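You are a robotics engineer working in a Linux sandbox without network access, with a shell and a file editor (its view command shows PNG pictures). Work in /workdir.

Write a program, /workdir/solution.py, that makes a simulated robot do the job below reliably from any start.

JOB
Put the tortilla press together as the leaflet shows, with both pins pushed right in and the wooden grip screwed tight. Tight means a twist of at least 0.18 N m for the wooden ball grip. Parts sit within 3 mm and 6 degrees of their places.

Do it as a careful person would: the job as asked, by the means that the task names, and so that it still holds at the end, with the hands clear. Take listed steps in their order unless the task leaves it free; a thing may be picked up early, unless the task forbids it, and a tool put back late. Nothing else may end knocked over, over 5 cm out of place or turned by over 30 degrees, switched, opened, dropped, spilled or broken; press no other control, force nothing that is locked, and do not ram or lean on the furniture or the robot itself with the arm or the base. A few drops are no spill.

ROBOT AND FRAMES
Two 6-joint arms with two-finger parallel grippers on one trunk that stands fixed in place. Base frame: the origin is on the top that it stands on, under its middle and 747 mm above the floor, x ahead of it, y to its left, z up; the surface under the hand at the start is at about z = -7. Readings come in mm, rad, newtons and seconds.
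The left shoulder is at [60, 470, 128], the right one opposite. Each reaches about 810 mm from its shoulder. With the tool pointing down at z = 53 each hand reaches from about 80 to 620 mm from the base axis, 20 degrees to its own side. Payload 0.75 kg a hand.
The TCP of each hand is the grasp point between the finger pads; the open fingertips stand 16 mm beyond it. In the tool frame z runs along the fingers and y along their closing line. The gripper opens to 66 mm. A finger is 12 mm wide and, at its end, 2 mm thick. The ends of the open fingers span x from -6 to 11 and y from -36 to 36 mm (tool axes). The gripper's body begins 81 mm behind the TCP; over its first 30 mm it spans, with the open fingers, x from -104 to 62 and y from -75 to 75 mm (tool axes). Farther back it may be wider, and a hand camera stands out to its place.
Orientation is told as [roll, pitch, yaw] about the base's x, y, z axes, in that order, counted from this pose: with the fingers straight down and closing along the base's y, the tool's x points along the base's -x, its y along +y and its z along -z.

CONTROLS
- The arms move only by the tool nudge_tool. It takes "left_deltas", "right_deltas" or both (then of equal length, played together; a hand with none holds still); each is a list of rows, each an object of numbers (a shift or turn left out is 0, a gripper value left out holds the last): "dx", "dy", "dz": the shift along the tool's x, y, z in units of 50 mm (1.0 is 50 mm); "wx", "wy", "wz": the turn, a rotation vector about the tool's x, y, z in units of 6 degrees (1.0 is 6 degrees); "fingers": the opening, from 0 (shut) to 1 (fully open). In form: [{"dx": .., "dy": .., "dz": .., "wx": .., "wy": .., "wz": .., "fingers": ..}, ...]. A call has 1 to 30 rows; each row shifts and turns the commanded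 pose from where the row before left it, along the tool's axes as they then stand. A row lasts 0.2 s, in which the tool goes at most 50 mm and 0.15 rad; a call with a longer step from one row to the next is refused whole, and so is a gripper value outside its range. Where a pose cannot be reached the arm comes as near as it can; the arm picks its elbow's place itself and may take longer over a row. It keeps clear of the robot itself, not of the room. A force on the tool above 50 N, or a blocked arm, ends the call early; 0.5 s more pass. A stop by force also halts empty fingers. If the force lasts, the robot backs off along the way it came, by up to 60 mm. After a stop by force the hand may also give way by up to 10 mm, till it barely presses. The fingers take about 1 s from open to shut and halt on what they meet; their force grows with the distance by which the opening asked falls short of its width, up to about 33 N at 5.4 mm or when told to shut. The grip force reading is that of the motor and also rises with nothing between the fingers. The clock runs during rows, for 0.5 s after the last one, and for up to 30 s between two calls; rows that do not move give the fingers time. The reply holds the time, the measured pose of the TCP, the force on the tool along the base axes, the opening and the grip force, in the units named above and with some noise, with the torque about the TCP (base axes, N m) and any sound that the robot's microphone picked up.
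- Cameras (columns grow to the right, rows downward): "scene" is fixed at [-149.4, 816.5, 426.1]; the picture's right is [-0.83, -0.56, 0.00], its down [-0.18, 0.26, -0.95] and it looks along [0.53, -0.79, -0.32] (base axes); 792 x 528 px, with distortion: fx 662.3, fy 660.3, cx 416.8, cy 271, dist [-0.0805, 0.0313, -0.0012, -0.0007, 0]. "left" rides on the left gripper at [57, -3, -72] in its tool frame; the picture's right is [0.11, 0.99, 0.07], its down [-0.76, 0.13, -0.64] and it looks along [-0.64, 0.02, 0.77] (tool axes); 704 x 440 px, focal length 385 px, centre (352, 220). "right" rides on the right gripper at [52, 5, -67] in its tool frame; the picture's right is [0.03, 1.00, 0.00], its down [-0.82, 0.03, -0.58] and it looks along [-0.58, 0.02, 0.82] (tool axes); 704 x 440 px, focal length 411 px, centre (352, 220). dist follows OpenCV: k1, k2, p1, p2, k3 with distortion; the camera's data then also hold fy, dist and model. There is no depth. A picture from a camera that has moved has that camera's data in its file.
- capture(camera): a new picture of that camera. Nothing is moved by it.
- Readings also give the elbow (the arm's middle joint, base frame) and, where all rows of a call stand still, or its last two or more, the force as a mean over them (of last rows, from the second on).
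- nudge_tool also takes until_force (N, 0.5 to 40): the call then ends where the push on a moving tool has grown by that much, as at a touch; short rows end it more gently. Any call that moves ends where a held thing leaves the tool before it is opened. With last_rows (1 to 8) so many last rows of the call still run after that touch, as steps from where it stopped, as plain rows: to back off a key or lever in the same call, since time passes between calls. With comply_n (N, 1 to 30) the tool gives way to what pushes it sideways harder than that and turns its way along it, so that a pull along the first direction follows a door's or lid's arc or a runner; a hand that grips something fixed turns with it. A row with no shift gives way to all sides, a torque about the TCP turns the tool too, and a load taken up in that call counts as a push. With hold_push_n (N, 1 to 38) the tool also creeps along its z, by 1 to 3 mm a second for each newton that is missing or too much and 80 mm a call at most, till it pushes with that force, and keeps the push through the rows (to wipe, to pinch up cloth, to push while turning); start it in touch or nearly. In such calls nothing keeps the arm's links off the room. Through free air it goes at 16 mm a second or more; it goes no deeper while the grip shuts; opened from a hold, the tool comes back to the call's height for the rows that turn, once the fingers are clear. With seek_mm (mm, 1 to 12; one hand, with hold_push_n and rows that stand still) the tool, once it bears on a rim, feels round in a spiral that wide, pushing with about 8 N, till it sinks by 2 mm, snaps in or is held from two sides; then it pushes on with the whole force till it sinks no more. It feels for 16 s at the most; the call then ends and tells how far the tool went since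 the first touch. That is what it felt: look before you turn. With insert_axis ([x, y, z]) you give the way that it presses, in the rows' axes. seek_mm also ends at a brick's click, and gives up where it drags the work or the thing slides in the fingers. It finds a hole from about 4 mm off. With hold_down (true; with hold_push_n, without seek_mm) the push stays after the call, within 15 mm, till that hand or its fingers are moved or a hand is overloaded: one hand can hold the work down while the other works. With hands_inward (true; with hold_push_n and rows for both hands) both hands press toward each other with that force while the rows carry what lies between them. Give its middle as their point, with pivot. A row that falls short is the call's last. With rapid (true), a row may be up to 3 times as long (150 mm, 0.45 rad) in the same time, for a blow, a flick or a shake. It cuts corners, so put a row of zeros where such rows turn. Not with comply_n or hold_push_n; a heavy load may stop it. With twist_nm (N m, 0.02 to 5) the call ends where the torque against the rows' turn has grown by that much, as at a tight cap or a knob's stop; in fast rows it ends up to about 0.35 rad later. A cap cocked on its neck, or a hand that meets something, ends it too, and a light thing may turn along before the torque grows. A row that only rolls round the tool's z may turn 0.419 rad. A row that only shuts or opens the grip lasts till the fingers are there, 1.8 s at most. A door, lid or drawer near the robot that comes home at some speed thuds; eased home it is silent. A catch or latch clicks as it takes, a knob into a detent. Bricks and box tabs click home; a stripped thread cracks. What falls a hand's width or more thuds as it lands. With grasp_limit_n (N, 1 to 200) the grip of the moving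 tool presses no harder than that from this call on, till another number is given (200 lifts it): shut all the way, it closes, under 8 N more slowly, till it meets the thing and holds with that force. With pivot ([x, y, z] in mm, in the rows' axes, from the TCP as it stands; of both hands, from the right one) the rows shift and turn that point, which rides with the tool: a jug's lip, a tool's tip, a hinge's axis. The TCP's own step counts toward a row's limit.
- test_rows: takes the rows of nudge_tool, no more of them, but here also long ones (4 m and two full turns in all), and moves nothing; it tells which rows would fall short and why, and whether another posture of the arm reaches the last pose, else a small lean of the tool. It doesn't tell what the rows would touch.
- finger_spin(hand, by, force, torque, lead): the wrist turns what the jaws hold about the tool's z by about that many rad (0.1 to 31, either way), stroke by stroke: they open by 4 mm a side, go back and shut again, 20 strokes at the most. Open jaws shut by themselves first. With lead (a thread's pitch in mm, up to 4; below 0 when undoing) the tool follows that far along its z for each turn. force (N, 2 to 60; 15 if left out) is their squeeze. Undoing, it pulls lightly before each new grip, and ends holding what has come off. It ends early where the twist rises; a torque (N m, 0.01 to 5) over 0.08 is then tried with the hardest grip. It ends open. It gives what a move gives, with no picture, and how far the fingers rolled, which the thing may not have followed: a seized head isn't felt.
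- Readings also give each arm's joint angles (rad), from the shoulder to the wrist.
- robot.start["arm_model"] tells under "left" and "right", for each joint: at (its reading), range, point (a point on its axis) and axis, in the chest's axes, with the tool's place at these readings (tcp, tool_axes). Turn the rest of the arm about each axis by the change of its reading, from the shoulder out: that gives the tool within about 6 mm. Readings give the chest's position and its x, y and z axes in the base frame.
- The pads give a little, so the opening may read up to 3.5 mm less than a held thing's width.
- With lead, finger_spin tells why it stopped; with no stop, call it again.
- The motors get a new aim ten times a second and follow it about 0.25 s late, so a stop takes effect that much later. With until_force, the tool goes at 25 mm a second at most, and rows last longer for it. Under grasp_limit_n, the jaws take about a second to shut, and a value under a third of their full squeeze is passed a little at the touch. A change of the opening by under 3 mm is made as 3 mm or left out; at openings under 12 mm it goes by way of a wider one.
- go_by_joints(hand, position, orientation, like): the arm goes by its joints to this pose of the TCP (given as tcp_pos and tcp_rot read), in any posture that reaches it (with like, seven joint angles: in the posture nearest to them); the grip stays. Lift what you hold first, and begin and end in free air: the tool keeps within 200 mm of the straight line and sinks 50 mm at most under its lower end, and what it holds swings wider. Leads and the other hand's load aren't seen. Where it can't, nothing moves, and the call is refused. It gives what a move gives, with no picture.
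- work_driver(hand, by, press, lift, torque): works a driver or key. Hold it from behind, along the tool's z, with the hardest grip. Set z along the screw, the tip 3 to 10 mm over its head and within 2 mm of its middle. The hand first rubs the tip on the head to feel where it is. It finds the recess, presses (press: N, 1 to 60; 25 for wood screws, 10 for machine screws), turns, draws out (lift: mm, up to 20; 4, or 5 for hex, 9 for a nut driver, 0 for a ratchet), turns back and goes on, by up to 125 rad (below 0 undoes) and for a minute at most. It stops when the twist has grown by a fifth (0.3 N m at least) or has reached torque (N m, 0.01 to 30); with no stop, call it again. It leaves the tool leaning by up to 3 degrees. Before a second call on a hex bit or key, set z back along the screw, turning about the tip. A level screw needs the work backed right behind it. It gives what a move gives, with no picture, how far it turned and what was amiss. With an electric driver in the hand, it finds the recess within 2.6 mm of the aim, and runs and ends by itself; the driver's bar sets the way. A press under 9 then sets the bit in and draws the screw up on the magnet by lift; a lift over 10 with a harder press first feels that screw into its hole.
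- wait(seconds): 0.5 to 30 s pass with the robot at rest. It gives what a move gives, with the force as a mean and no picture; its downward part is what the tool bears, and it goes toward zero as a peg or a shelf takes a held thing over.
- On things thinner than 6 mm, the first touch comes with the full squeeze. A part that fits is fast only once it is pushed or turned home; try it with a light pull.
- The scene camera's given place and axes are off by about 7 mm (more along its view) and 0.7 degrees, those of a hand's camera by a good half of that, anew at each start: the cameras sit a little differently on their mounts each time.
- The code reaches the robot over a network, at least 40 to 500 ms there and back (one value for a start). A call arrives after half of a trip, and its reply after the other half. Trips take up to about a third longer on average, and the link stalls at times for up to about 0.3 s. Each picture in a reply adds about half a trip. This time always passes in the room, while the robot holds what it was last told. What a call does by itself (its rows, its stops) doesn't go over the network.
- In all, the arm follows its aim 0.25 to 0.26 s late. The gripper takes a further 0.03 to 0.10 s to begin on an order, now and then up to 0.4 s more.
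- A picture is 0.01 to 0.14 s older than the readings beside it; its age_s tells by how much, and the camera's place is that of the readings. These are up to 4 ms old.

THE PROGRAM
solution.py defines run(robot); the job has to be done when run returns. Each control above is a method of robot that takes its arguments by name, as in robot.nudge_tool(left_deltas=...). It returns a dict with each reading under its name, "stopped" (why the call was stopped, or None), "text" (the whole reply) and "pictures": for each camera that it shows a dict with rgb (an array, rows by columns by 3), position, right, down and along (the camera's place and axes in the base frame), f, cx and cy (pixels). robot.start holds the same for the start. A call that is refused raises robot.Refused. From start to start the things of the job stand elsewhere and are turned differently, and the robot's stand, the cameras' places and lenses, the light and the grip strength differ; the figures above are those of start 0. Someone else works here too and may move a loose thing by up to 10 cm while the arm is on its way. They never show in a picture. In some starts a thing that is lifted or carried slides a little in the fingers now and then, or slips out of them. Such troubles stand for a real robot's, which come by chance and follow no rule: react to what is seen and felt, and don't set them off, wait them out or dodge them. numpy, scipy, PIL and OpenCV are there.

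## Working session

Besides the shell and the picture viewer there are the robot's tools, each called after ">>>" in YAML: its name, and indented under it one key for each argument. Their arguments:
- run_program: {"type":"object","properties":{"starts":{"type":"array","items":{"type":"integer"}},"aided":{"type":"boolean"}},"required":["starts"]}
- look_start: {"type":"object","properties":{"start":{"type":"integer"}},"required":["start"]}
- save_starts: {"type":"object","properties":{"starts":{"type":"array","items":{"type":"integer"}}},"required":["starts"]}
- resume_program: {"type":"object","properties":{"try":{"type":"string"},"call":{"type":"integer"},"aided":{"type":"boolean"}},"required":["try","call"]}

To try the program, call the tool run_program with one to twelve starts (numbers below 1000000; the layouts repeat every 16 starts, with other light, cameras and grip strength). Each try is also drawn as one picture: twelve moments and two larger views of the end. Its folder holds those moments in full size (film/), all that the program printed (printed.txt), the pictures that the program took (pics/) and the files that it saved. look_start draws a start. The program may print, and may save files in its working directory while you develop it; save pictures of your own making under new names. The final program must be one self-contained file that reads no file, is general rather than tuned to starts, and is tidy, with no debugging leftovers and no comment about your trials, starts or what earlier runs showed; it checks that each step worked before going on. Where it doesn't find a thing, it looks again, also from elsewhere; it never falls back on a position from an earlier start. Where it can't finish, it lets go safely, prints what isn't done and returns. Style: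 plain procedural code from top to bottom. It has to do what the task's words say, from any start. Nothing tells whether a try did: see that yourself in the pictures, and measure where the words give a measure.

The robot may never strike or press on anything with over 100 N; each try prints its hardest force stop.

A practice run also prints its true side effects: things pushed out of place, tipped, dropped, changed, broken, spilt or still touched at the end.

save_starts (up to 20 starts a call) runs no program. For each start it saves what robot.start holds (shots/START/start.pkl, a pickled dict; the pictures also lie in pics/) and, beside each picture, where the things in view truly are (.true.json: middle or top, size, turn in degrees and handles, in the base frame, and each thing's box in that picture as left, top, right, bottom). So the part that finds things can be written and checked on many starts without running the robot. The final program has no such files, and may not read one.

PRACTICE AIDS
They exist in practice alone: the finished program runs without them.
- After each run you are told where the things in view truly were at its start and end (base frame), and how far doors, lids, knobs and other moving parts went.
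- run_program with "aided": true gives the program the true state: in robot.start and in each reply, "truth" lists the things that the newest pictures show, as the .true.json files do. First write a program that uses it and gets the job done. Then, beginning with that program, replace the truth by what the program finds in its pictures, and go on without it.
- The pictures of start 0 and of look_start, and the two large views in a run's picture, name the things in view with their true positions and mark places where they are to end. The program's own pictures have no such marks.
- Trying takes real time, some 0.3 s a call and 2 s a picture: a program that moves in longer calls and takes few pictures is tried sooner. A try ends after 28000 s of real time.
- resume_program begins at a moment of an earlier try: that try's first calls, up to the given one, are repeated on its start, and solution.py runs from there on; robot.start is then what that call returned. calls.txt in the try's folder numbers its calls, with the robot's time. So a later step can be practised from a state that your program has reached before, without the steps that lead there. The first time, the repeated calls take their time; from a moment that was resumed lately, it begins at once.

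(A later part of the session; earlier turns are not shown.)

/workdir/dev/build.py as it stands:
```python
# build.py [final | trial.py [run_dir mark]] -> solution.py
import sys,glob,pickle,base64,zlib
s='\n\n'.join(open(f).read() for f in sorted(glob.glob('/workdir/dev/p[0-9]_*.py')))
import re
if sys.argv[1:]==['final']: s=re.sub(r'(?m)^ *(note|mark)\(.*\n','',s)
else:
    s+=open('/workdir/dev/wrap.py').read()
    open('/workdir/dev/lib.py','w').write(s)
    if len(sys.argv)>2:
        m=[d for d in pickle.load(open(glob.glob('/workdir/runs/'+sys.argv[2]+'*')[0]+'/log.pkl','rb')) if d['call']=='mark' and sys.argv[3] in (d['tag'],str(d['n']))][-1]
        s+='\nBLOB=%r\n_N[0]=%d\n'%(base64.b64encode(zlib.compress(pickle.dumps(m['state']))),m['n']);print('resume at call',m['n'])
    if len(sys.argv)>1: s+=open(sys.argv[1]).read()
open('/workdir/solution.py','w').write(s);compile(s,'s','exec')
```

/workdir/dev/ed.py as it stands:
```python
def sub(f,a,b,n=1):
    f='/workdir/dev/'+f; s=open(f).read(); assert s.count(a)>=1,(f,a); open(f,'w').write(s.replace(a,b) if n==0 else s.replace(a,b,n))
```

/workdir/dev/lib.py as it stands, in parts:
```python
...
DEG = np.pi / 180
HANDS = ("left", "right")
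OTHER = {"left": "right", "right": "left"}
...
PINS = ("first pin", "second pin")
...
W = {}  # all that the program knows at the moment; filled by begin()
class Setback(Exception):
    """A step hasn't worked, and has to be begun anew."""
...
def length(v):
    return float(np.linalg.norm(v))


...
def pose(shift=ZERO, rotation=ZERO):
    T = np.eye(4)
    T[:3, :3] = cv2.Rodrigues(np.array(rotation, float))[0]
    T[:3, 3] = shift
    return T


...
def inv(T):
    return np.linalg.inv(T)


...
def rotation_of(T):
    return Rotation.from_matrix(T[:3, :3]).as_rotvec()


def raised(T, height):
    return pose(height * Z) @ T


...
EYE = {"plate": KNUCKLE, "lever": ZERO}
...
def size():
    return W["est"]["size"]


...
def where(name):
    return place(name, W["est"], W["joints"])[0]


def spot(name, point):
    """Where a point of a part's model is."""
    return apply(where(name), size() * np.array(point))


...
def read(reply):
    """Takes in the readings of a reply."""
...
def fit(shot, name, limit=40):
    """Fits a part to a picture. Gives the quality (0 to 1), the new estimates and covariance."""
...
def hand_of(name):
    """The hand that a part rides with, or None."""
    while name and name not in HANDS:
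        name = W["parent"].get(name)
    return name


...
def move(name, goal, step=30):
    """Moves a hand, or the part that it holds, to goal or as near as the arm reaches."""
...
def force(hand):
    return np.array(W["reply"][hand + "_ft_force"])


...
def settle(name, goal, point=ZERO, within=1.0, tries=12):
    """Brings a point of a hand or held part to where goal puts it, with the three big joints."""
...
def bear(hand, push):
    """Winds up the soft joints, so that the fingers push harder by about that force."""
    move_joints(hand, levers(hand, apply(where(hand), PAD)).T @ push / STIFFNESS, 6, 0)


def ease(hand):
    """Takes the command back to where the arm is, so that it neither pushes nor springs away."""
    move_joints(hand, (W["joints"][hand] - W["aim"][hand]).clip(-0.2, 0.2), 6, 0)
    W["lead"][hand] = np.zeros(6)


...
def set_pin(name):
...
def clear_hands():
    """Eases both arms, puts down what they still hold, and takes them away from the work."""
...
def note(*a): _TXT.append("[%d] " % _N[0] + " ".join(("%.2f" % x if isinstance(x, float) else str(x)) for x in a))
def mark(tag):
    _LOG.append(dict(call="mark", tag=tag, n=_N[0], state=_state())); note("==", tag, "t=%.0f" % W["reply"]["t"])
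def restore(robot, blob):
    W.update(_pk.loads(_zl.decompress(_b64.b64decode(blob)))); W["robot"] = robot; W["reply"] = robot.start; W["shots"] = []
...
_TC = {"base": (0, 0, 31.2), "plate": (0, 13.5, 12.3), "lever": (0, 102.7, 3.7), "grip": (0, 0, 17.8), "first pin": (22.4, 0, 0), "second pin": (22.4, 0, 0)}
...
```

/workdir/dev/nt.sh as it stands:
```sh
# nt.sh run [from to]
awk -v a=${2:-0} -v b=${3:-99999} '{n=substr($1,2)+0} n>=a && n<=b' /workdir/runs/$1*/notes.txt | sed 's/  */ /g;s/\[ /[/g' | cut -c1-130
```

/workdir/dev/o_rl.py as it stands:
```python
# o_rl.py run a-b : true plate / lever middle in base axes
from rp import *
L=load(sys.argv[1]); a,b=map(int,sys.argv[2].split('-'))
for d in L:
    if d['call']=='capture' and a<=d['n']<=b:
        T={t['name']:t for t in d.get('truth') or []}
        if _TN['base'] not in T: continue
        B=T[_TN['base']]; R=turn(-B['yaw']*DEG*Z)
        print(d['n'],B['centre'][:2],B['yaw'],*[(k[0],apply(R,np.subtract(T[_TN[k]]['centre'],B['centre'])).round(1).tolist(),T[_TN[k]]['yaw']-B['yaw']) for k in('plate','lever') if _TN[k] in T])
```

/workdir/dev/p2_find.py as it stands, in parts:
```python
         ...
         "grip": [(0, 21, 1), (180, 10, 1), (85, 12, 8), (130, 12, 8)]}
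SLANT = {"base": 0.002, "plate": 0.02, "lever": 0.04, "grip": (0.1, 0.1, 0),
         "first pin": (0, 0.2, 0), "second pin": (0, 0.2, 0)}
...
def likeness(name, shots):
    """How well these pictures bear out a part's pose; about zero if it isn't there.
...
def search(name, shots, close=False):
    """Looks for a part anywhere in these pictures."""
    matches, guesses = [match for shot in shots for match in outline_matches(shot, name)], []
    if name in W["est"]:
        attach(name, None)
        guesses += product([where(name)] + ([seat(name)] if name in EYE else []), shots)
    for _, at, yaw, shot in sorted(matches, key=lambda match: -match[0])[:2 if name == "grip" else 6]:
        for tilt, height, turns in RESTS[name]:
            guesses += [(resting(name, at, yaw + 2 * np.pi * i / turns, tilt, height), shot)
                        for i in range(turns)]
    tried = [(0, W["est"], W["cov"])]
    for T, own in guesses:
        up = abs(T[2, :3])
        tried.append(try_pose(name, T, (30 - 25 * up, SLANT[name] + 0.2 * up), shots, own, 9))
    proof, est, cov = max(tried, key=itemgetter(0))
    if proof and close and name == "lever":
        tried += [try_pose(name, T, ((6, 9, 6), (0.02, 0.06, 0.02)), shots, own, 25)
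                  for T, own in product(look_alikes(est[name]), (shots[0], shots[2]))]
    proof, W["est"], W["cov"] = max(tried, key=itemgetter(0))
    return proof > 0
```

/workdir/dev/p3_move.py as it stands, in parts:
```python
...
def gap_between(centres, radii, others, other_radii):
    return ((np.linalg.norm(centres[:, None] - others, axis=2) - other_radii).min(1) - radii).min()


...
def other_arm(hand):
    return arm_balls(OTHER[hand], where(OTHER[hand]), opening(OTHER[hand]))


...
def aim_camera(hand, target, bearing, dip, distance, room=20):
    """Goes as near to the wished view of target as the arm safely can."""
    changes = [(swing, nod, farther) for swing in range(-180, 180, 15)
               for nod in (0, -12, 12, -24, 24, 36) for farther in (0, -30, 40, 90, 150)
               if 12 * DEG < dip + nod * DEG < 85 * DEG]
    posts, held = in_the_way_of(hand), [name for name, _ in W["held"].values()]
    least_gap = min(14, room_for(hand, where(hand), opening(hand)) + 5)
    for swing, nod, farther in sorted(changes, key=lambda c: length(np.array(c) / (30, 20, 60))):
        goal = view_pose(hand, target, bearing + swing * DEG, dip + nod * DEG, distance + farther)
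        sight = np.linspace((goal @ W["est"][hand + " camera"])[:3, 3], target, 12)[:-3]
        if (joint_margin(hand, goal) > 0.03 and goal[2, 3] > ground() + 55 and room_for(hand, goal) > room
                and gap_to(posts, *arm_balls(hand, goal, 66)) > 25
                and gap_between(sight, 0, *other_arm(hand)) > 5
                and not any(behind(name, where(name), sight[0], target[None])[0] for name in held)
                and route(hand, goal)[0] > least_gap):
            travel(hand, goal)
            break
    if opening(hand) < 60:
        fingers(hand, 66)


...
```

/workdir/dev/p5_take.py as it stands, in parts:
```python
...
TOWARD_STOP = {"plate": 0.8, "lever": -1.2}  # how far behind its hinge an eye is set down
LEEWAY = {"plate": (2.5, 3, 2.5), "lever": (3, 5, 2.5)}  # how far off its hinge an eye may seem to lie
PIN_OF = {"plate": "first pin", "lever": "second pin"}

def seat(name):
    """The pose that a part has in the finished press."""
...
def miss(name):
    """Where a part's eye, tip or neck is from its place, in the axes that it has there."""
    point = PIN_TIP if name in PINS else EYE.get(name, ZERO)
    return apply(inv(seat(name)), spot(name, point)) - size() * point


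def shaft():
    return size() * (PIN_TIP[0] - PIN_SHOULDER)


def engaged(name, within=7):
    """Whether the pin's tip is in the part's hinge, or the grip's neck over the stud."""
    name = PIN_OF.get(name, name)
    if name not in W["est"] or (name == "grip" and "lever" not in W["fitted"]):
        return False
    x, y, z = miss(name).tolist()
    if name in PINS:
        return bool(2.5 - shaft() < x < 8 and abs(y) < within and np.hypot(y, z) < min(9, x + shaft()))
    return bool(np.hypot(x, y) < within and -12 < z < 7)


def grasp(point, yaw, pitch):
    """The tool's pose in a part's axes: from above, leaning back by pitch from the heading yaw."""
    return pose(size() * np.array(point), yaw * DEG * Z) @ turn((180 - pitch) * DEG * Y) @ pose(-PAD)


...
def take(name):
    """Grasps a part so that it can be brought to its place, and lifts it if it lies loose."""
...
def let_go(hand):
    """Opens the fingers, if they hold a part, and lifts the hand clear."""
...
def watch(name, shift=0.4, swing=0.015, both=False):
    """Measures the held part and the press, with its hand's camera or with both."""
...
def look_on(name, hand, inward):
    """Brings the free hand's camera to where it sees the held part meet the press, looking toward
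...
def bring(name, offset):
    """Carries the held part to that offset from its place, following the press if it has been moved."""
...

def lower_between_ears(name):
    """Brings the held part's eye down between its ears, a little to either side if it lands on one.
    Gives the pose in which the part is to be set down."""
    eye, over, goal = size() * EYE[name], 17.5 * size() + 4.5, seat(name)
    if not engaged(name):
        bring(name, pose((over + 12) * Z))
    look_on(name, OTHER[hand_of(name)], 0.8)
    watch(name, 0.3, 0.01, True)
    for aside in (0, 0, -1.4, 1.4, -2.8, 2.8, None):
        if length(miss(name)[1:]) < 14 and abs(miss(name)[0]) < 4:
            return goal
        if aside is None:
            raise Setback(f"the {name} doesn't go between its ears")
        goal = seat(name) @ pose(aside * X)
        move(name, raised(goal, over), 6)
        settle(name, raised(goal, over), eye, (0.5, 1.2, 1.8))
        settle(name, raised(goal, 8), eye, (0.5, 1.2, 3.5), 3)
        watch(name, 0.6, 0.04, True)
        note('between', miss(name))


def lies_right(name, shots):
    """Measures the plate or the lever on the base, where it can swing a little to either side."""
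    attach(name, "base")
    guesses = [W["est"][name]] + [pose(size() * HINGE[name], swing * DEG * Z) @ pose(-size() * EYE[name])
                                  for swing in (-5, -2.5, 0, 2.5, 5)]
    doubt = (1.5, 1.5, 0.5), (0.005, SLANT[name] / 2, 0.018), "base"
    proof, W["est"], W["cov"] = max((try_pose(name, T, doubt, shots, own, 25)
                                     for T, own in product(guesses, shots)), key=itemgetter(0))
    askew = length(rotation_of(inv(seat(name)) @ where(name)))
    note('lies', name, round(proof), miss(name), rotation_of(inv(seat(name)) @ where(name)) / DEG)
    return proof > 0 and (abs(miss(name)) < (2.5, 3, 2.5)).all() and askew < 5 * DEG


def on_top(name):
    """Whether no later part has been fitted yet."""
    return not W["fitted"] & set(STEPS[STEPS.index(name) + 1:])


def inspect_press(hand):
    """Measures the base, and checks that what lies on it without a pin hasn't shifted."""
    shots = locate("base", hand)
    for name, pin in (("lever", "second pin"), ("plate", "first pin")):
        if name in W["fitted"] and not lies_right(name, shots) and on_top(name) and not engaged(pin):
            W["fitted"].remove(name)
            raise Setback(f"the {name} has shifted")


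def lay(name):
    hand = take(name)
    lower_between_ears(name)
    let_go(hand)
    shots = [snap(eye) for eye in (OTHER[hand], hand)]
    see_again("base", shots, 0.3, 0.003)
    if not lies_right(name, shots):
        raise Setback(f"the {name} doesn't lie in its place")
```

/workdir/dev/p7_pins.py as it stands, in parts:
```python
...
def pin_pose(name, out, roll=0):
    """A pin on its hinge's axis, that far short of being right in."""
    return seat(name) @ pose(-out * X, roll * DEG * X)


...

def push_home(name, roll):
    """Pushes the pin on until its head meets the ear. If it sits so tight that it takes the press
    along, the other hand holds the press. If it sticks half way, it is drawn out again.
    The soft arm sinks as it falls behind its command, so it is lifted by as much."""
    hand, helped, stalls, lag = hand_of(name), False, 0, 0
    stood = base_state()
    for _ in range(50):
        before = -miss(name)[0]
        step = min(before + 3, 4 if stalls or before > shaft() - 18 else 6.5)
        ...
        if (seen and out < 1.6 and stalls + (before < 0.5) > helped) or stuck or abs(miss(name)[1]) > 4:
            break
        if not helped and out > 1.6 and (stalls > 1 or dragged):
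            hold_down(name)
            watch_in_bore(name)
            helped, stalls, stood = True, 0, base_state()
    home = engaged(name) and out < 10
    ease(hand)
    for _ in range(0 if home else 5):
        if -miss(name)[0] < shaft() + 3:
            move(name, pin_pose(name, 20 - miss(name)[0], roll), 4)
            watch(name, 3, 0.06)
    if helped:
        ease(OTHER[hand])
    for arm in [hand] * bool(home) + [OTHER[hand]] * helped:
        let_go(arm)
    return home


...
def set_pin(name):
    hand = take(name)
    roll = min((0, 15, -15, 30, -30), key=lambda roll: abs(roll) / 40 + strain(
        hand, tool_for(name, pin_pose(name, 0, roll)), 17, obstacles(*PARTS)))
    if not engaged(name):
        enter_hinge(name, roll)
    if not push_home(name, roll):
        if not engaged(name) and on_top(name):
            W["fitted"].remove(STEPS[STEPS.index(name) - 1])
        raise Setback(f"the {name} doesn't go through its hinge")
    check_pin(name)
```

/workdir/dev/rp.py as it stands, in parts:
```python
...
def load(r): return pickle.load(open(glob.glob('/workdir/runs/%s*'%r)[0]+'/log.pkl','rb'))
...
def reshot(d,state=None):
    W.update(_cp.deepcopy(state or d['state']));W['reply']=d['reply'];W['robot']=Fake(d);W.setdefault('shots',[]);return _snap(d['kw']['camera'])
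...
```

```bash
cd /workdir/dev; python3 - <<'E'
from ed import sub
f='p5_take.py'
old=open(f).read(); a=old.index('def engaged'); b=old.index('def grasp(')
sub(f,old[a:b],'''def between_ears(name):
    return length(miss(name)[1:]) < 14 and length(miss(name)[0]) < 4


def engaged(name, within=7):
    """Whether a pin's tip is in the part's hinge, or the grip's neck over the stud."""
    if name not in W["est"] or (name == "grip" and "lever" not in W["fitted"]):
        return False
    if name in EYE:
        return between_ears(name) and engaged(PIN_OF[name])
    x, y, z = miss(name).tolist()
    if name in PINS:
        return bool(2.5 - shaft() < x < 8 and abs(y) < within and np.hypot(y, z) < min(9, x + shaft()))
    return bool(np.hypot(x, y) < within and -12 < z < 7)


''')
sub(f,'''PIN_OF = {''','''OVER_EARS = 22.2  # how high over its hinge an eye passes clear of the ears
PIN_OF = {''')
old=open(f).read(); a=old.index('def lower_between_ears'); b=old.index('def lies_right')
sub(f,old[a:b],'''def lower_between_ears(name):
    """Brings the held part's eye down between its ears, aiming a little to either side if it lands
    on one. Gives how far aside it went in."""
    eye, over = size() * EYE[name], size() * OVER_EARS
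    for aside in (0, 0, -1.4, 1.4, -2.8, 2.8):
        goal = seat(name) @ pose(aside * X)
        move(name, raised(goal, over), 6)
        settle(name, raised(goal, over), eye, (0.5, 1.2, 1.8))
        settle(name, raised(goal, 8), eye, (0.5, 1.2, 3.5), 3)
        watch(name, 0.6, 0.04, True)
        note('between', miss(name))
        if between_ears(name):
            return aside
    raise Setback(f"the {name} doesn't go between its ears")


def set_down(name, aside):
    """Lays the held part on the press, with its eye by the stop behind the ears."""
    hand, goal = hand_of(name), seat(name) @ pose(aside * X)
    move(name, raised(goal, 4), 3)
    settle(name, goal @ pose((0, TOWARD_STOP[name], 1.5)), size() * EYE[name], (1.5, 0.7, 1.5), 6)
    ease(hand)
    if name == "lever":
        note('set down', miss(name), force(hand))
        bear(hand, -3.5 * goal[:3, 1])
        note('at stop', miss(name), force(hand))
        ease(hand)
    let_go(hand)


''')
sub(f,'''(abs(miss(name)) < (2.5, 3, 2.5)).all()''','''(abs(miss(name)) < LEEWAY[name]).all()''')
sub(f,'''    for name, pin in (("lever", "second pin"), ("plate", "first pin")):
        if name in W["fitted"] and not lies_right(name, shots) and on_top(name) and not engaged(pin):
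''','''    for name in ("lever", "plate"):
        if name in W["fitted"] and not lies_right(name, shots) and on_top(name) and not engaged(name):
''')
sub(f,'''    hand = take(name)
    lower_between_ears(name)
    let_go(hand)
''','''    hand = take(name)
    if not engaged(name):
        bring(name, pose((size() * OVER_EARS + 12) * Z))
    look_on(name, OTHER[hand], 0.8)
    watch(name, 0.3, 0.01, True)
    set_down(name, 0 if between_ears(name) else lower_between_ears(name))
''')
f='p7_pins.py'
sub(f,'''def push_home(name, roll):''','''def draw_out(name, roll):
    """Draws the held pin out of its hinge. False if it sits too tight to come."""
    for _ in range(5):
        before = -miss(name)[0]
        if before > shaft() + 3:
            return True
        move(name, pin_pose(name, before + 20, roll), 4)
        watch(name, 3, 0.06)
        note('drawn', miss(name), force(hand_of(name)))
        if -miss(name)[0] < before + 5:
            break
    ease(hand_of(name))
    return not engaged(name)


def push_home(name, roll):''')
sub(f,'''    for _ in range(0 if home else 5):
        if -miss(name)[0] < shaft() + 3:
            move(name, pin_pose(name, 20 - miss(name)[0], roll), 4)
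            watch(name, 3, 0.06)
    if helped:
        ease(OTHER[hand])
    for arm in [hand] * bool(home) + [OTHER[hand]] * helped:
''','''    stays_in = bool(home or not draw_out(name, roll))
    if helped:
        ease(OTHER[hand])
    for arm in [hand] * stays_in + [OTHER[hand]] * helped:
''')
sub(f,'''        if not engaged(name) and on_top(name):''','''        if on_top(name):''')
f='p2_find.py'
sub(f,'''        guesses += product([where(name)] + ([seat(name)] if name in EYE else []), shots)
''','''        on_base = [seat(name) @ pose(abs(roll) * 25 * Z, roll * Y) for roll in ROLLS_ON_BASE.get(name, ())]
        guesses += product([where(name)] + on_base, shots)
''')
sub(f,'''SLANT = {''','''ROLLS_ON_BASE = {"plate": (0,), "lever": (0, 0.6, -0.6)}
SLANT = {''')
E
python3 build.py; cat > /tmp/o.py <<'E'
import sys; sys.path.insert(0,'/workdir/dev')
from rp import *
lib.see=_see
for r,ns in (('046_start172',(465,499,507,745)),('046_start131',(353,501)),('044_start98',None)):
    L=load(r); caps=[d for d in L if d['call']=='capture']
    for n in ns or [int(l.split()[0][1:-1]) for l in open(glob.glob('/workdir/runs/'+r)[0]+'/notes.txt') if 'located lever' in l][-1:]:
        ds=[d for d in caps if d['n']<=n][-4:]; shots=[reshot(d) for d in ds]; t=[t for d in caps if d['n']<=n for t in d.get('truth') or [] if 'lever' in t['name']][-1]
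        ok=search('lever',shots,True); T=inv(seat('lever'))@where('lever')
        print(r,n,ok,'err',spot('lever',_TC['lever'])-t['centre'],t['tilt'],T[:3,3],rotation_of(T)/DEG,round(likeness('lever',shots)),[round(fit(s,'lever')[0],2) for s in shots])
E
python3 /tmp/o.py
```

```text
046_start172 465 True err [-2.7  0.2  2.9] 0 [-0.7 -0.8 -0.5] [ 0.  -1.3 -1.3] 21 [0.42, 0.38, 0.32, 0.31]
046_start172 499 True err [ 0.4 -0.4  4. ] 42 [-2.4 -1.1 13.3] [ -2.8 -41.3   4.4] 25 [0.45, 0.4, 0.36, 0.34]
046_start172 507 True err [-1.9 -0.2  3.5] 42 [-2.6  0.3 12.4] [ -2.7 -41.9   4.2] 16 [0.33, 0.28, 0.34, 0.3]
046_start172 745 True err [-0.1 -1.4  3.2] 32 [-3.6 -1.8 13.3] [ -3.5 -31.3   3.6] 23 [0.34, 0.34, 0.36, 0.35]
046_start131 353 True err [-1.8  1.8 -0.9] 0 [-0.9  3.1 -1.1] [ 0.1 -0.2  1.1] 20 [0.31, 0.41, 0.3, 0.35]
046_start131 501 True err [-4.1 -1.2  1.6] 0 [0.1 3.2 1.2] [ 0.1 -0.4  1.1] 22 [0.42, 0.47, 0.38, 0.39]
044_start98 348 True err [-0.5 -2.2 -0.9] 0 [1.4 4.5 1.4] [-0.2 -1.3 -0.2] 16 [0.41, 0.36, 0.26, 0.31]
```

```bash
cd /workdir/dev; cat t_end.py; cat > t_stuck.py <<'E'

def trial(robot):
    global begin, take, next_step
    b, t, ns = begin, take, next_step
    restore(robot, BLOB)
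    def first():
        global take, next_step
        next_step = ns
        take = lambda name: "right"
        try: set_pin("second pin")
        finally: take = t
        W["fitted"].add("second pin")
        return False
    next_step = first
    done = False
    for attempt in range(6):
        try:
            if attempt:
                clear_hands(); inspect_press(HANDS[attempt % 2])
            while "second pin" not in W["fitted"]:
                next_step()
            print("ok"); return
        except (Setback, robot.Refused) as trouble:
            print(f"Setback: {trouble}."); mark('setback')
E
python3 build.py t_stuck.py 046_start131 267
```

```text
def trial(robot):
    restore(robot, BLOB)
    print(next_step())
    for hand in HANDS:
        park(hand)
resume at call 267
```

>>> resume_program:
  try: "046_start131"
  call: 267
  aided: true

```text
start 131: the program ran to its end; ended at 709 s after 163 calls; force stops 0; side effects: none; picture: runs/047_start131/film.png
truly, at the start (base frame, mm): tortilla press base middle [298.0, 19.0, 40.0], turned -122.0 degrees; press top plate middle [347.0, 230.0, 20.0], turned -166.0 degrees; hinge pin middle [232.0, -181.0, 16.0], turned 133.0 degrees; press lever middle [280.0, -108.0, 25.0], turned -123.0 degrees; hinge pin middle [335.0, -258.0, 16.0], turned -49.0 degrees; wooden ball grip middle [472.0, 235.0, 26.0], turned 23.0 degrees; green drying board middle [305.0, 46.0, 10.0], turned -103.0 degrees; tortilla press leaflet middle [579.0, -2.0, 130.0], turned -106.0 degrees
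truly, at the end (base frame, mm): tortilla press base middle [268.0, 30.0, 40.0], turned -117.0 degrees; press top plate middle [278.0, 18.0, 41.0], turned -114.0 degrees; press lever middle [274.0, 28.0, 68.0], turned -117.0 degrees; hinge pin middle [171.0, 68.0, 64.0], turned -117.0 degrees; wooden ball grip middle [473.0, 232.0, 26.0], turned 23.0 degrees; green drying board middle [307.0, 42.0, 10.0], turned -102.0 degrees; tortilla press leaflet middle [579.0, -2.0, 130.0], turned -106.0 degrees
Setback: the second pin doesn't go through its hinge.
ok
```

```bash
cd /workdir/dev; sh nt.sh 047_start131 | cut -c1-110; python3 o_rl.py 047_start131 285-440 | awk '{k=$0; sub(/^[0-9]+ /,"",k); if(k!=p) print; p=k}'
```

```text
[287] entered [3.3 0.3 1.6]
[289] push [-43.8 0.3 1.6] 11 [266.2 31.3 -112.8]
[291] push [-43.1 0.1 0.2] 11 [266.4 32.6 -113.4]
[291] hold down [-47.6 -40.2 31.7] 16
[298] pressing [-3. 3.3 -1.9] [-5.3 18.3 38.8]
[301] push [-42.3 -0. -0. ] 12 [266.4 32.2 -113.6]
[303] push [-41.3 0.1 0. ] 14 [266.8 32.1 -113.7]
[305] push [-39. 0.2 0.1] 12 [266.5 32. -113.7]
[307] push [-37. 0.2 0. ] 16 [266.3 31.6 -113.7]
[309] push [-31.8 0.3 0.1] 17 [266.3 31.6 -113.7]
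[311] push [-30.1 0.2 0.1] 19 [266.6 31.8 -113.8]
[313] push [-30. 0.2 0.1] 26 [266.3 31.7 -114.3]
[315] push [-30.1 0.2 0. ] 26 [265.9 32.3 -114.9]
[317] push [-30.3 0.3 -0. ] 27 [265.3 32.7 -116.2]
[320] drawn [-30.7 -0.3 0.5] [5.3 15.9 -4.7]
[325] == setback t=524
[337] located base True [0.7 0. -0. ] [0. -0. 1.] [0.27, 0.4]
[337] lies plate 42 [0.8 0.3 1. ] [0.1 0.2 2.4]
[347] located lever True [1.7 -3. -0.9] [0. -0. 1.] [0.43, 0.42, 0.26, 0.27]
[356] closed on lever 1.10 [0.1 0.4 1.1]
[357] == lever held t=603
[359] not seen 358 lever 0.00
[359] not seen 358 base 0.00
[359] not seen 359 base 0.00
[367] set down [-0.7 -0.2 3.1] [0.3 1.1 0.7]
[368] at stop [0.1 -0.8 3.2] [4.8 -1.5 -1.1]
[373] not seen 372 base 0.00
[373] lies lever 6 [-0.8 2.1 -0.5] [0. 0.4 -0.3]
[373] == lever t=620
[379] located second pin True [-1.4 -1. -2.6] [-0. -0. 1.] [0.46, 0.37]
[388] closed on second pin -1.40 [-0. -0. 1.1]
[389] == second pin held t=652
[391] push [-30.1 -0.1 -0.1] 11 [264.9 26. -113.8]
[393] push [-30. 0.1 -0.1] 10 [264.8 26.4 -114.3]
[395] push [-30. 0.2 -0. ] 11 [265.1 28.6 -115.6]
[395] hold down [-47.6 -40.2 31.7] 13
[402] pressing [-3.5 1.5 -1.4] [-6.1 21.9 41.5]
[405] push [-29.4 -0. -0. ] 14 [265.1 28.1 -115.7]
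[407] push [-26.5 0.1 -0.1] 16 [265.2 27.9 -115.9]
[409] push [-21.2 0.1 -0.2] 18 [265.1 27.7 -115.9]
[411] push [-16.5 0.1 -0. ] 17 [265.3 27.8 -115.9]
[413] push [-10.3 0.1 -0.1] 18 [265.1 27.2 -116. ]
[415] push [-4.6 0. -0. ] 19 [265.2 27.7 -116. ]
[417] push [-0.6 0.1 -0.1] 24 [265.6 28. -116.2]
[419] push [-0.5 0.1 -0.1] 29 [265.6 28.1 -116.4]
[421] push [-0.5 0.3 0.1] 29 [265.2 28.7 -117.1]
[430] checked second pin [-0.5 0. -0. ]
[430] == second pin t=709
[430] == end t=709
[430] cpu 23 s
287 [268.0, 32.0] -112.0 ('p', [2.9, 14.1, 1.0], 2.0) ('l', [-0.6, 9.5, 28.0], 0.0)
289 [268.0, 33.0] -113.0 ('p', [1.8, 13.8, 1.0], 2.0) ('l', [-0.8, 9.5, 28.0], 0.0)
291 [268.0, 34.0] -113.0 ('p', [2.7, 14.2, 1.0], 1.0) ('l', [-0.8, 9.5, 28.0], 0.0)
299 [268.0, 34.0] -113.0 ('p', [3.2, 15.5, 1.0], 1.0) ('l', [-0.2, 10.8, 28.0], 0.0)
307 [268.0, 34.0] -114.0 ('p', [2.9, 15.5, 1.0], 2.0) ('l', [-0.4, 10.8, 28.0], 1.0)
311 [269.0, 34.0] -114.0 ('p', [3.3, 14.6, 1.0], 2.0) ('l', [-0.0, 9.8, 28.0], 0.0)
313 [268.0, 34.0] -114.0 ('p', [3.3, 14.6, 1.0], 2.0) ('l', [-0.4, 10.8, 28.0], 0.0)
315 [268.0, 34.0] -115.0 ('p', [4.0, 15.1, 1.0], 2.0) ('l', [-0.2, 9.8, 28.0], 0.0)
317 [267.0, 35.0] -116.0 ('p', [5.1, 14.7, 1.0], 2.0) ('l', [-0.8, 10.7, 28.0], 0.0)
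320 [268.0, 28.0] -114.0 ('p', [4.3, 15.0, 1.0], 3.0) ('l', [-0.0, 9.8, 28.0], 0.0)
357 [268.0, 28.0] -114.0 ('p', [4.3, 15.0, 1.0], 3.0) ('l', [-1.3, 10.4, 28.0], 1.0)
372 [268.0, 28.0] -114.0 ('p', [4.3, 15.0, 1.0], 3.0) ('l', [1.1, 4.9, 28.0], 0.0)
391 [268.0, 28.0] -114.0 ('p', [4.7, 14.1, 1.0], 3.0) ('l', [1.1, 4.9, 28.0], -1.0)
393 [268.0, 29.0] -114.0 ('p', [4.7, 14.1, 1.0], 2.0) ('l', [1.1, 4.9, 28.0], -1.0)
395 [268.0, 30.0] -116.0 ('p', [4.2, 14.3, 1.0], 3.0) ('l', [0.5, 5.8, 28.0], 0.0)
403 [269.0, 30.0] -116.0 ('p', [5.5, 13.8, 1.0], 3.0) ('l', [0.9, 4.9, 28.0], 0.0)
413 [269.0, 30.0] -116.0 ('p', [5.5, 13.8, 1.0], 3.0) ('l', [-0.4, 5.4, 28.0], 0.0)
417 [269.0, 30.0] -116.0 ('p', [6.4, 14.2, 1.0], 3.0) ('l', [-0.4, 5.4, 28.0], 0.0)
421 [268.0, 30.0] -117.0 ('p', [6.2, 14.4, 1.0], 3.0) ('l', [-0.9, 6.3, 28.0], 0.0)
```

```bash
cd /workdir/dev; python3 - <<'E'
from ed import sub
f='p3_move.py'
sub(f,'''target, 12)[:-3]
''','''target, 12)
''')
sub(f,'''gap_between(sight, 0, *other_arm(hand))''','''gap_between(sight[:-3], 0, *other_arm(hand))''')
sub(f,'''sight[0], target[None])[0]''','''sight[0], sight[-2:-1])[0]''')
E
python3 build.py; sed -n '/^def aim_camera/,/^def look/p' p3_move.py; cd ../runs; grep -h -E 'leant|arm was blocked' 046*/notes.txt | cut -c1-170; grep -h -i 'force' 046_start172/notes.txt | cut -c1-170 | head -3
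```

```text
def aim_camera(hand, target, bearing, dip, distance, room=20):
    """Goes as near to the wished view of target as the arm safely can."""
    changes = [(swing, nod, farther) for swing in range(-180, 180, 15)
               for nod in (0, -12, 12, -24, 24, 36) for farther in (0, -30, 40, 90, 150)
               if 12 * DEG < dip + nod * DEG < 85 * DEG]
    posts, held = in_the_way_of(hand), [name for name, _ in W["held"].values()]
    least_gap = min(14, room_for(hand, where(hand), opening(hand)) + 5)
    for swing, nod, farther in sorted(changes, key=lambda c: length(np.array(c) / (30, 20, 60))):
        goal = view_pose(hand, target, bearing + swing * DEG, dip + nod * DEG, distance + farther)
        sight = np.linspace((goal @ W["est"][hand + " camera"])[:3, 3], target, 12)
        if (joint_margin(hand, goal) > 0.03 and goal[2, 3] > ground() + 55 and room_for(hand, goal) > room
                and gap_to(posts, *arm_balls(hand, goal, 66)) > 25
                and gap_between(sight[:-3], 0, *other_arm(hand)) > 5
                and not any(behind(name, where(name), sight[0], sight[-2:-1])[0] for name in held)
                and route(hand, goal)[0] > least_gap):
            travel(hand, goal)
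            break
    if opening(hand) < 60:
        fingers(hand, 66)


def look(hand, *view):
[854] ! stopped in row 3 (left hand): the force on the tool passed its limit at 55 N (the readings are from after the stop); the commanded pose is now the measured one
```

>>> run_program:
  starts: [122,126,128,129,130,133,134,135,136,137,139,204]
  aided: true

```text
start 122: the program ran to its end; ended at 1042 s after 647 calls; force stops 0; side effects: none; picture: runs/048_start122/film.png
truly, at the start (base frame, mm): tortilla press base middle [338.0, 78.0, 42.0], turned -89.0 degrees; press top plate middle [343.0, 280.0, 23.0], turned -152.0 degrees; hinge pin middle [360.0, -270.0, 18.0], turned 83.0 degrees; press lever middle [358.0, -130.0, 27.0], turned -99.0 degrees; hinge pin middle [403.0, -254.0, 19.0], turned 84.0 degrees; wooden ball grip middle [443.0, 403.0, 28.0], turned -9.0 degrees; green drying board middle [345.0, 62.0, 12.0], turned -93.0 degrees; tortilla press leaflet middle [612.0, 60.0, 132.0], turned -92.0 degrees
truly, at the end (base frame, mm): tortilla press base middle [296.0, 45.0, 42.0], turned -87.0 degrees; press top plate middle [310.0, 46.0, 43.0], turned -86.0 degrees; hinge pin middle [196.0, 28.0, 66.0], turned -86.0 degrees; press lever middle [302.0, 46.0, 69.0], turned -86.0 degrees; hinge pin middle [399.0, 40.0, 39.0], turned -87.0 degrees; wooden ball grip middle [405.0, 53.0, 90.0], turned 2.0 degrees; green drying board middle [345.0, 63.0, 12.0], turned -93.0 degrees
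Setback: the first pin isn't right in.
Setback: the first pin isn't right in.
The tortilla press is put together.

start 126: the program ran to its end; ended at 1161 s after 620 calls; force stops 0; side effects: none; picture: runs/048_start126/film.png
truly, at the start (base frame, mm): tortilla press base middle [316.0, -7.0, 34.0], turned -104.0 degrees; press top plate middle [406.0, 203.0, 14.0], turned 43.0 degrees; hinge pin middle [298.0, -248.0, 10.0], turned 18.0 degrees; press lever middle [348.0, -127.0, 21.0], turned -97.0 degrees; hinge pin middle [372.0, -312.0, 10.0], turned 133.0 degrees; wooden ball grip middle [464.0, 498.0, 10.0], turned -118.0 degrees; green drying board middle [335.0, 38.0, 4.0], turned -95.0 degrees; tortilla press leaflet middle [605.0, 39.0, 124.0], turned -97.0 degrees
truly, at the end (base frame, mm): tortilla press base middle [296.0, -4.0, 34.0], turned -110.0 degrees; press top plate middle [310.0, -8.0, 35.0], turned -111.0 degrees; hinge pin middle [196.0, 21.0, 57.0], turned -111.0 degrees; press lever middle [301.0, -6.0, 61.0], turned -110.0 degrees; hinge pin middle [388.0, -50.0, 31.0], turned -111.0 degrees; wooden ball grip middle [399.0, -42.0, 82.0], turned -121.0 degrees; green drying board middle [335.0, 38.0, 4.0], turned -95.0 degrees
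The tortilla press is put together.

start 128: the program ran to its end; ended at 930 s after 559 calls; force stops 0; side effects: none; picture: runs/048_start128/film.png
truly, at the start (base frame, mm): tortilla press base middle [298.0, -46.0, 34.0], turned -80.0 degrees; press top plate middle [251.0, 152.0, 15.0], turned 121.0 degrees; hinge pin middle [330.0, -316.0, 17.0], turned -80.0 degrees; press lever middle [335.0, -199.0, 22.0], turned 102.0 degrees; hinge pin middle [422.0, -388.0, 11.0], turned -157.0 degrees
truly, at the end (base frame, mm): tortilla press base middle [258.0, 22.0, 34.0], turned -105.0 degrees; press top plate middle [271.0, 20.0, 34.0], turned -106.0 degrees; hinge pin middle [162.0, 38.0, 56.0], turned -105.0 degrees; press lever middle [263.0, 21.0, 59.0], turned -105.0 degrees; hinge pin middle [348.0, -13.0, 31.0], turned -106.0 degrees; wooden ball grip middle [358.0, -4.0, 79.0], turned -35.0 degrees; green drying board middle [312.0, -43.0, 5.0], turned -80.0 degrees; tortilla press leaflet middle [567.0, 38.0, 125.0], turned -80.0 degrees
Setback: the grip is no longer where it was.
The tortilla press is put together.

start 129: the program ran to its end; ended at 1218 s after 689 calls; force stops 0; side effects: none; picture: runs/048_start129/film.png
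truly, at the start (base frame, mm): tortilla press base middle [342.0, 61.0, 35.0], turned -89.0 degrees; press top plate middle [329.0, 295.0, 16.0], turned -134.0 degrees; hinge pin middle [370.0, -180.0, 12.0], turned -102.0 degrees; press lever middle [360.0, -86.0, 22.0], turned -88.0 degrees; hinge pin middle [476.0, -208.0, 12.0], turned -14.0 degrees; wooden ball grip middle [470.0, 315.0, 21.0], turned 127.0 degrees; green drying board middle [352.0, 77.0, 6.0], turned -88.0 degrees; tortilla press leaflet middle [622.0, 91.0, 126.0], turned -88.0 degrees
truly, at the end (base frame, mm): tortilla press base middle [314.0, 63.0, 35.0], turned -97.0 degrees; press top plate middle [328.0, 62.0, 35.0], turned -98.0 degrees; hinge pin middle [216.0, 66.0, 57.0], turned -97.0 degrees; press lever middle [320.0, 62.0, 60.0], turned -97.0 degrees; hinge pin middle [409.0, 40.0, 32.0], turned -99.0 degrees; wooden ball grip middle [418.0, 49.0, 80.0], turned -66.0 degrees; green drying board middle [354.0, 78.0, 6.0], turned -88.0 degrees; tortilla press leaflet middle [622.0, 91.0, 126.0], turned -88.0 degrees
Setback: the lever has slipped from the fingers.
Setback: the second pin is no longer where it was.
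The tortilla press is put together.

start 130: the program ran to its end; ended at 666 s after 412 calls; force stops 0; side effects: none; picture: runs/048_start130/film.png
truly, at the start (base frame, mm): tortilla press base middle [255.0, 41.0, 40.0], turned -100.0 degrees; press top plate middle [318.0, 270.0, 21.0], turned 157.0 degrees; hinge pin middle [173.0, -305.0, 17.0], turned 46.0 degrees; press lever middle [256.0, -132.0, 26.0], turned -62.0 degrees; hinge pin middle [313.0, -305.0, 17.0], turned -2.0 degrees; wooden ball grip middle [414.0, 377.0, 26.0], turned -169.0 degrees; green drying board middle [264.0, 45.0, 11.0], turned -101.0 degrees; tortilla press leaflet middle [525.0, -15.0, 131.0], turned -102.0 degrees
truly, at the end (base frame, mm): tortilla press base middle [255.0, 55.0, 40.0], turned -109.0 degrees; press top plate middle [268.0, 51.0, 41.0], turned -109.0 degrees; hinge pin middle [158.0, 77.0, 63.0], turned -109.0 degrees; press lever middle [261.0, 54.0, 66.0], turned -108.0 degrees; hinge pin middle [345.0, 12.0, 37.0], turned -110.0 degrees; wooden ball grip middle [356.0, 23.0, 86.0], turned 148.0 degrees; green drying board middle [264.0, 46.0, 11.0], turned -101.0 degrees
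The tortilla press is put together.

start 133: the program ran to its end; ended at 1496 s after 801 calls; force stops 0; side effects: none; picture: runs/048_start133/film.png
truly, at the start (base frame, mm): tortilla press base middle [249.0, -53.0, 37.0], turned -72.0 degrees; press top plate middle [214.0, 124.0, 19.0], turned -81.0 degrees; hinge pin middle [279.0, -337.0, 15.0], turned 5.0 degrees; press lever middle [307.0, -218.0, 25.0], turned 109.0 degrees; hinge pin middle [413.0, -384.0, 15.0], turned 49.0 degrees; wooden ball grip middle [205.0, 316.0, 24.0], turned 22.0 degrees; window sash middle [610.0, 599.0, 572.0], turned to 0.0 degrees (shut 0.0, open 80.0)
truly, at the end (base frame, mm): tortilla press base middle [197.0, 7.0, 37.0], turned -109.0 degrees; press top plate middle [210.0, 4.0, 38.0], turned -110.0 degrees; hinge pin middle [104.0, 28.0, 59.0], turned -109.0 degrees; press lever middle [203.0, 6.0, 63.0], turned -108.0 degrees; hinge pin middle [284.0, -33.0, 35.0], turned -110.0 degrees; wooden ball grip middle [295.0, -24.0, 82.0], turned 177.0 degrees; green drying board middle [255.0, -49.0, 9.0], turned -77.0 degrees
truly, parts that move: window sash turns from 0 (shut) to 80 (open) degrees: 0 at the start, 0 to 0 on the way, 0 at the end
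Setback: the second pin is no longer where it was.
Setback: the second pin doesn't go through its hinge.
The tortilla press is put together.

start 134: the program ran to its end; ended at 898 s after 587 calls; force stops 0; side effects: none; picture: runs/048_start134/film.png
truly, at the start (base frame, mm): tortilla press base middle [321.0, 101.0, 37.0], turned -77.0 degrees; press top plate middle [384.0, 275.0, 18.0], turned -81.0 degrees; hinge pin middle [311.0, -198.0, 25.0], turned 22.0 degrees; press lever middle [369.0, -94.0, 25.0], turned -100.0 degrees; hinge pin middle [428.0, -196.0, 14.0], turned -114.0 degrees; wooden ball grip middle [319.0, 429.0, 23.0], turned -123.0 degrees; green drying board middle [333.0, 81.0, 8.0], turned -89.0 degrees; tortilla press leaflet middle [600.0, 113.0, 128.0], turned -90.0 degrees
truly, at the end (base frame, mm): tortilla press base middle [288.0, 44.0, 37.0], turned -93.0 degrees; press top plate middle [303.0, 44.0, 38.0], turned -94.0 degrees; hinge pin middle [187.0, 39.0, 61.0], turned -93.0 degrees; press lever middle [294.0, 44.0, 64.0], turned -93.0 degrees; hinge pin middle [388.0, 28.0, 35.0], turned -94.0 degrees; wooden ball grip middle [396.0, 39.0, 84.0], turned 16.0 degrees; green drying board middle [336.0, 82.0, 8.0], turned -90.0 degrees; tortilla press leaflet middle [600.0, 113.0, 128.0], turned -90.0 degrees
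The tortilla press is put together.

start 135: the program ran to its end; ended at 1347 s after 740 calls; force stops 0; side effects: none; picture: runs/048_start135/film.png
truly, at the start (base frame, mm): tortilla press base middle [314.0, -23.0, 38.0], turned -80.0 degrees; press top plate middle [271.0, 190.0, 17.0], turned -125.0 degrees; hinge pin middle [389.0, -361.0, 13.0], turned 44.0 degrees; press lever middle [407.0, -179.0, 24.0], turned 119.0 degrees; hinge pin middle [467.0, -354.0, 13.0], turned 98.0 degrees; window sash middle [660.0, 652.0, 569.0], turned to 0.0 degrees (shut 0.0, open 80.0)
truly, at the end (base frame, mm): tortilla press base middle [276.0, 26.0, 38.0], turned -115.0 degrees; press top plate middle [289.0, 20.0, 39.0], turned -115.0 degrees; hinge pin middle [366.0, -29.0, 35.0], turned -115.0 degrees; press lever middle [281.0, 25.0, 66.0], turned -115.0 degrees; hinge pin middle [175.0, 60.0, 62.0], turned -114.0 degrees; wooden ball grip middle [379.0, -19.0, 87.0], turned -105.0 degrees; green drying board middle [320.0, -27.0, 6.0], turned -77.0 degrees; tortilla press leaflet middle [578.0, 58.0, 127.0], turned -76.0 degrees
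truly, parts that move: window sash turns from 0 (shut) to 80 (open) degrees: 0 at the start, 0 to 0 on the way, 0 at the end
Setback: the lever doesn't lie in its place.
Setback: the lever has slipped from the fingers.
Setback: the lever has slipped from the fingers.
Setback: the lever has slipped from the fingers.
Setback: the second pin isn't right in.
The tortilla press is put together.

start 136: the program ran to its end; ended at 900 s after 606 calls; force stops 0; side effects: none; picture: runs/048_start136/film.png
truly, at the start (base frame, mm): tortilla press base middle [327.0, 37.0, 34.0], turned -104.0 degrees; press top plate middle [355.0, 254.0, 15.0], turned 113.0 degrees; hinge pin middle [262.0, -189.0, 12.0], turned 39.0 degrees; press lever middle [339.0, -143.0, 22.0], turned -96.0 degrees; hinge pin middle [386.0, -318.0, 12.0], turned -153.0 degrees; wooden ball grip middle [410.0, 366.0, 21.0], turned -96.0 degrees; green drying board middle [333.0, 22.0, 6.0], turned -92.0 degrees; tortilla press leaflet middle [602.0, 110.0, 126.0], turned -91.0 degrees
truly, at the end (base frame, mm): tortilla press base middle [285.0, 42.0, 34.0], turned -98.0 degrees; press top plate middle [298.0, 40.0, 35.0], turned -98.0 degrees; hinge pin middle [378.0, 19.0, 31.0], turned -98.0 degrees; press lever middle [291.0, 41.0, 59.0], turned -98.0 degrees; hinge pin middle [189.0, 44.0, 56.0], turned -98.0 degrees; wooden ball grip middle [386.0, 28.0, 79.0], turned 55.0 degrees; green drying board middle [332.0, 25.0, 6.0], turned -92.0 degrees; tortilla press leaflet middle [602.0, 110.0, 126.0], turned -91.0 degrees
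Setback: the second pin isn't right in.
The tortilla press is put together.

start 137: the program ran to its end; ended at 1697 s after 937 calls; force stops 0; side effects: none; picture: runs/048_start137/film.png
truly, at the start (base frame, mm): tortilla press base middle [274.0, -59.0, 40.0], turned -93.0 degrees; press top plate middle [243.0, 132.0, 21.0], turned -118.0 degrees; hinge pin middle [341.0, -281.0, 18.0], turned -8.0 degrees; press lever middle [319.0, -216.0, 28.0], turned 103.0 degrees; hinge pin middle [391.0, -363.0, 18.0], turned 20.0 degrees; wooden ball grip middle [147.0, 276.0, 27.0], turned 23.0 degrees; window sash middle [641.0, 589.0, 574.0], turned to 0.0 degrees (shut 0.0, open 80.0); green drying board middle [276.0, -60.0, 12.0], turned -78.0 degrees
truly, at the end (base frame, mm): tortilla press base middle [212.0, 11.0, 40.0], turned -104.0 degrees; press top plate middle [225.0, 6.0, 41.0], turned -103.0 degrees; hinge pin middle [349.0, -281.0, 18.0], turned -7.0 degrees; press lever middle [316.0, -175.0, 19.0], turned -68.0 degrees; hinge pin middle [304.0, -22.0, 38.0], turned -104.0 degrees; wooden ball grip middle [147.0, 277.0, 27.0], turned 24.0 degrees; green drying board middle [281.0, -56.0, 12.0], turned -77.0 degrees
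truly, parts that move: window sash turns from 0 (shut) to 80 (open) degrees: 0 at the start, 0 to 0 on the way, 0 at the end
Setback: the plate has slipped from the fingers.
Setback: the first pin doesn't go through its hinge.
Setback: the fingers have missed the first pin.
Setback: the fingers have missed the first pin.
Setback: the fingers have missed the first pin.
Setback: the lever has slipped from the fingers.
Setback: the lever is no longer where it was.
Setback: the lever is no longer where it was.
Setback: the lever is no longer where it was.
Setback: the lever is no longer where it was.
Setback: the lever is no longer where it was.
Setback: the lever is no longer where it was.
Setback: the lever is no longer where it was.
Setback: the lever is no longer where it was.
Setback: the lever is no longer where it was.
Setback: the lever is no longer where it was.
Setback: the lever is no longer where it was.
Setback: the lever is no longer where it was.
Setback: the lever is no longer where it was.
Setback: the lever is no longer where it was.
Not done: fitting the lever, fitting the second pin, fitting the grip, lining up and checking the parts.

start 139: the program ran to its end; ended at 1703 s after 946 calls; force stops 1, the hardest at 54 N; side effects: none; picture: runs/048_start139/film.png
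truly, at the start (base frame, mm): tortilla press base middle [288.0, -23.0, 35.0], turned 66.0 degrees; press top plate middle [302.0, 226.0, 15.0], turned 69.0 degrees; hinge pin middle [227.0, -221.0, 12.0], turned -110.0 degrees; press lever middle [244.0, -141.0, 22.0], turned -106.0 degrees; hinge pin middle [296.0, -318.0, 12.0], turned 117.0 degrees; wooden ball grip middle [443.0, 427.0, 12.0], turned 9.0 degrees
truly, at the end (base frame, mm): tortilla press base middle [238.0, 40.0, 35.0], turned -108.0 degrees; press top plate middle [252.0, 35.0, 36.0], turned -109.0 degrees; hinge pin middle [136.0, 62.0, 59.0], turned -109.0 degrees; press lever middle [243.0, 38.0, 63.0], turned -108.0 degrees; hinge pin middle [333.0, -4.0, 33.0], turned -109.0 degrees; wooden ball grip middle [343.0, 5.0, 84.0], turned 30.0 degrees; green drying board middle [259.0, 8.0, 5.0], turned -98.0 degrees; tortilla press leaflet middle [546.0, -30.0, 125.0], turned -102.0 degrees
Setback: the plate has slipped from the fingers.
Setback: the plate has shifted.
Setback: the plate has shifted.
Setback: the first pin is no longer where it was.
Setback: the second pin doesn't go through its hinge.
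The tortilla press is put together.

start 204: the program ran to its end; ended at 979 s after 556 calls; force stops 0; side effects: none; picture: runs/048_start204/film.png
truly, at the start (base frame, mm): tortilla press base middle [275.0, -2.0, 39.0], turned 5.0 degrees; press top plate middle [355.0, 244.0, 19.0], turned -6.0 degrees; hinge pin middle [288.0, -336.0, 15.0], turned -176.0 degrees; press lever middle [412.0, -130.0, 19.0], turned -8.0 degrees; hinge pin middle [343.0, -273.0, 16.0], turned 23.0 degrees; wooden ball grip middle [293.0, 379.0, 25.0], turned -1.0 degrees
truly, at the end (base frame, mm): tortilla press base middle [243.0, 62.0, 39.0], turned -85.0 degrees; press top plate middle [256.0, 65.0, 40.0], turned -86.0 degrees; hinge pin middle [144.0, 43.0, 62.0], turned -86.0 degrees; press lever middle [250.0, 64.0, 65.0], turned -85.0 degrees; hinge pin middle [344.0, 60.0, 36.0], turned -86.0 degrees; wooden ball grip middle [351.0, 72.0, 86.0], turned 122.0 degrees; green drying board middle [283.0, 34.0, 9.0], turned -97.0 degrees
Setback: the first pin is no longer where it was.
The tortilla press is put together.
```

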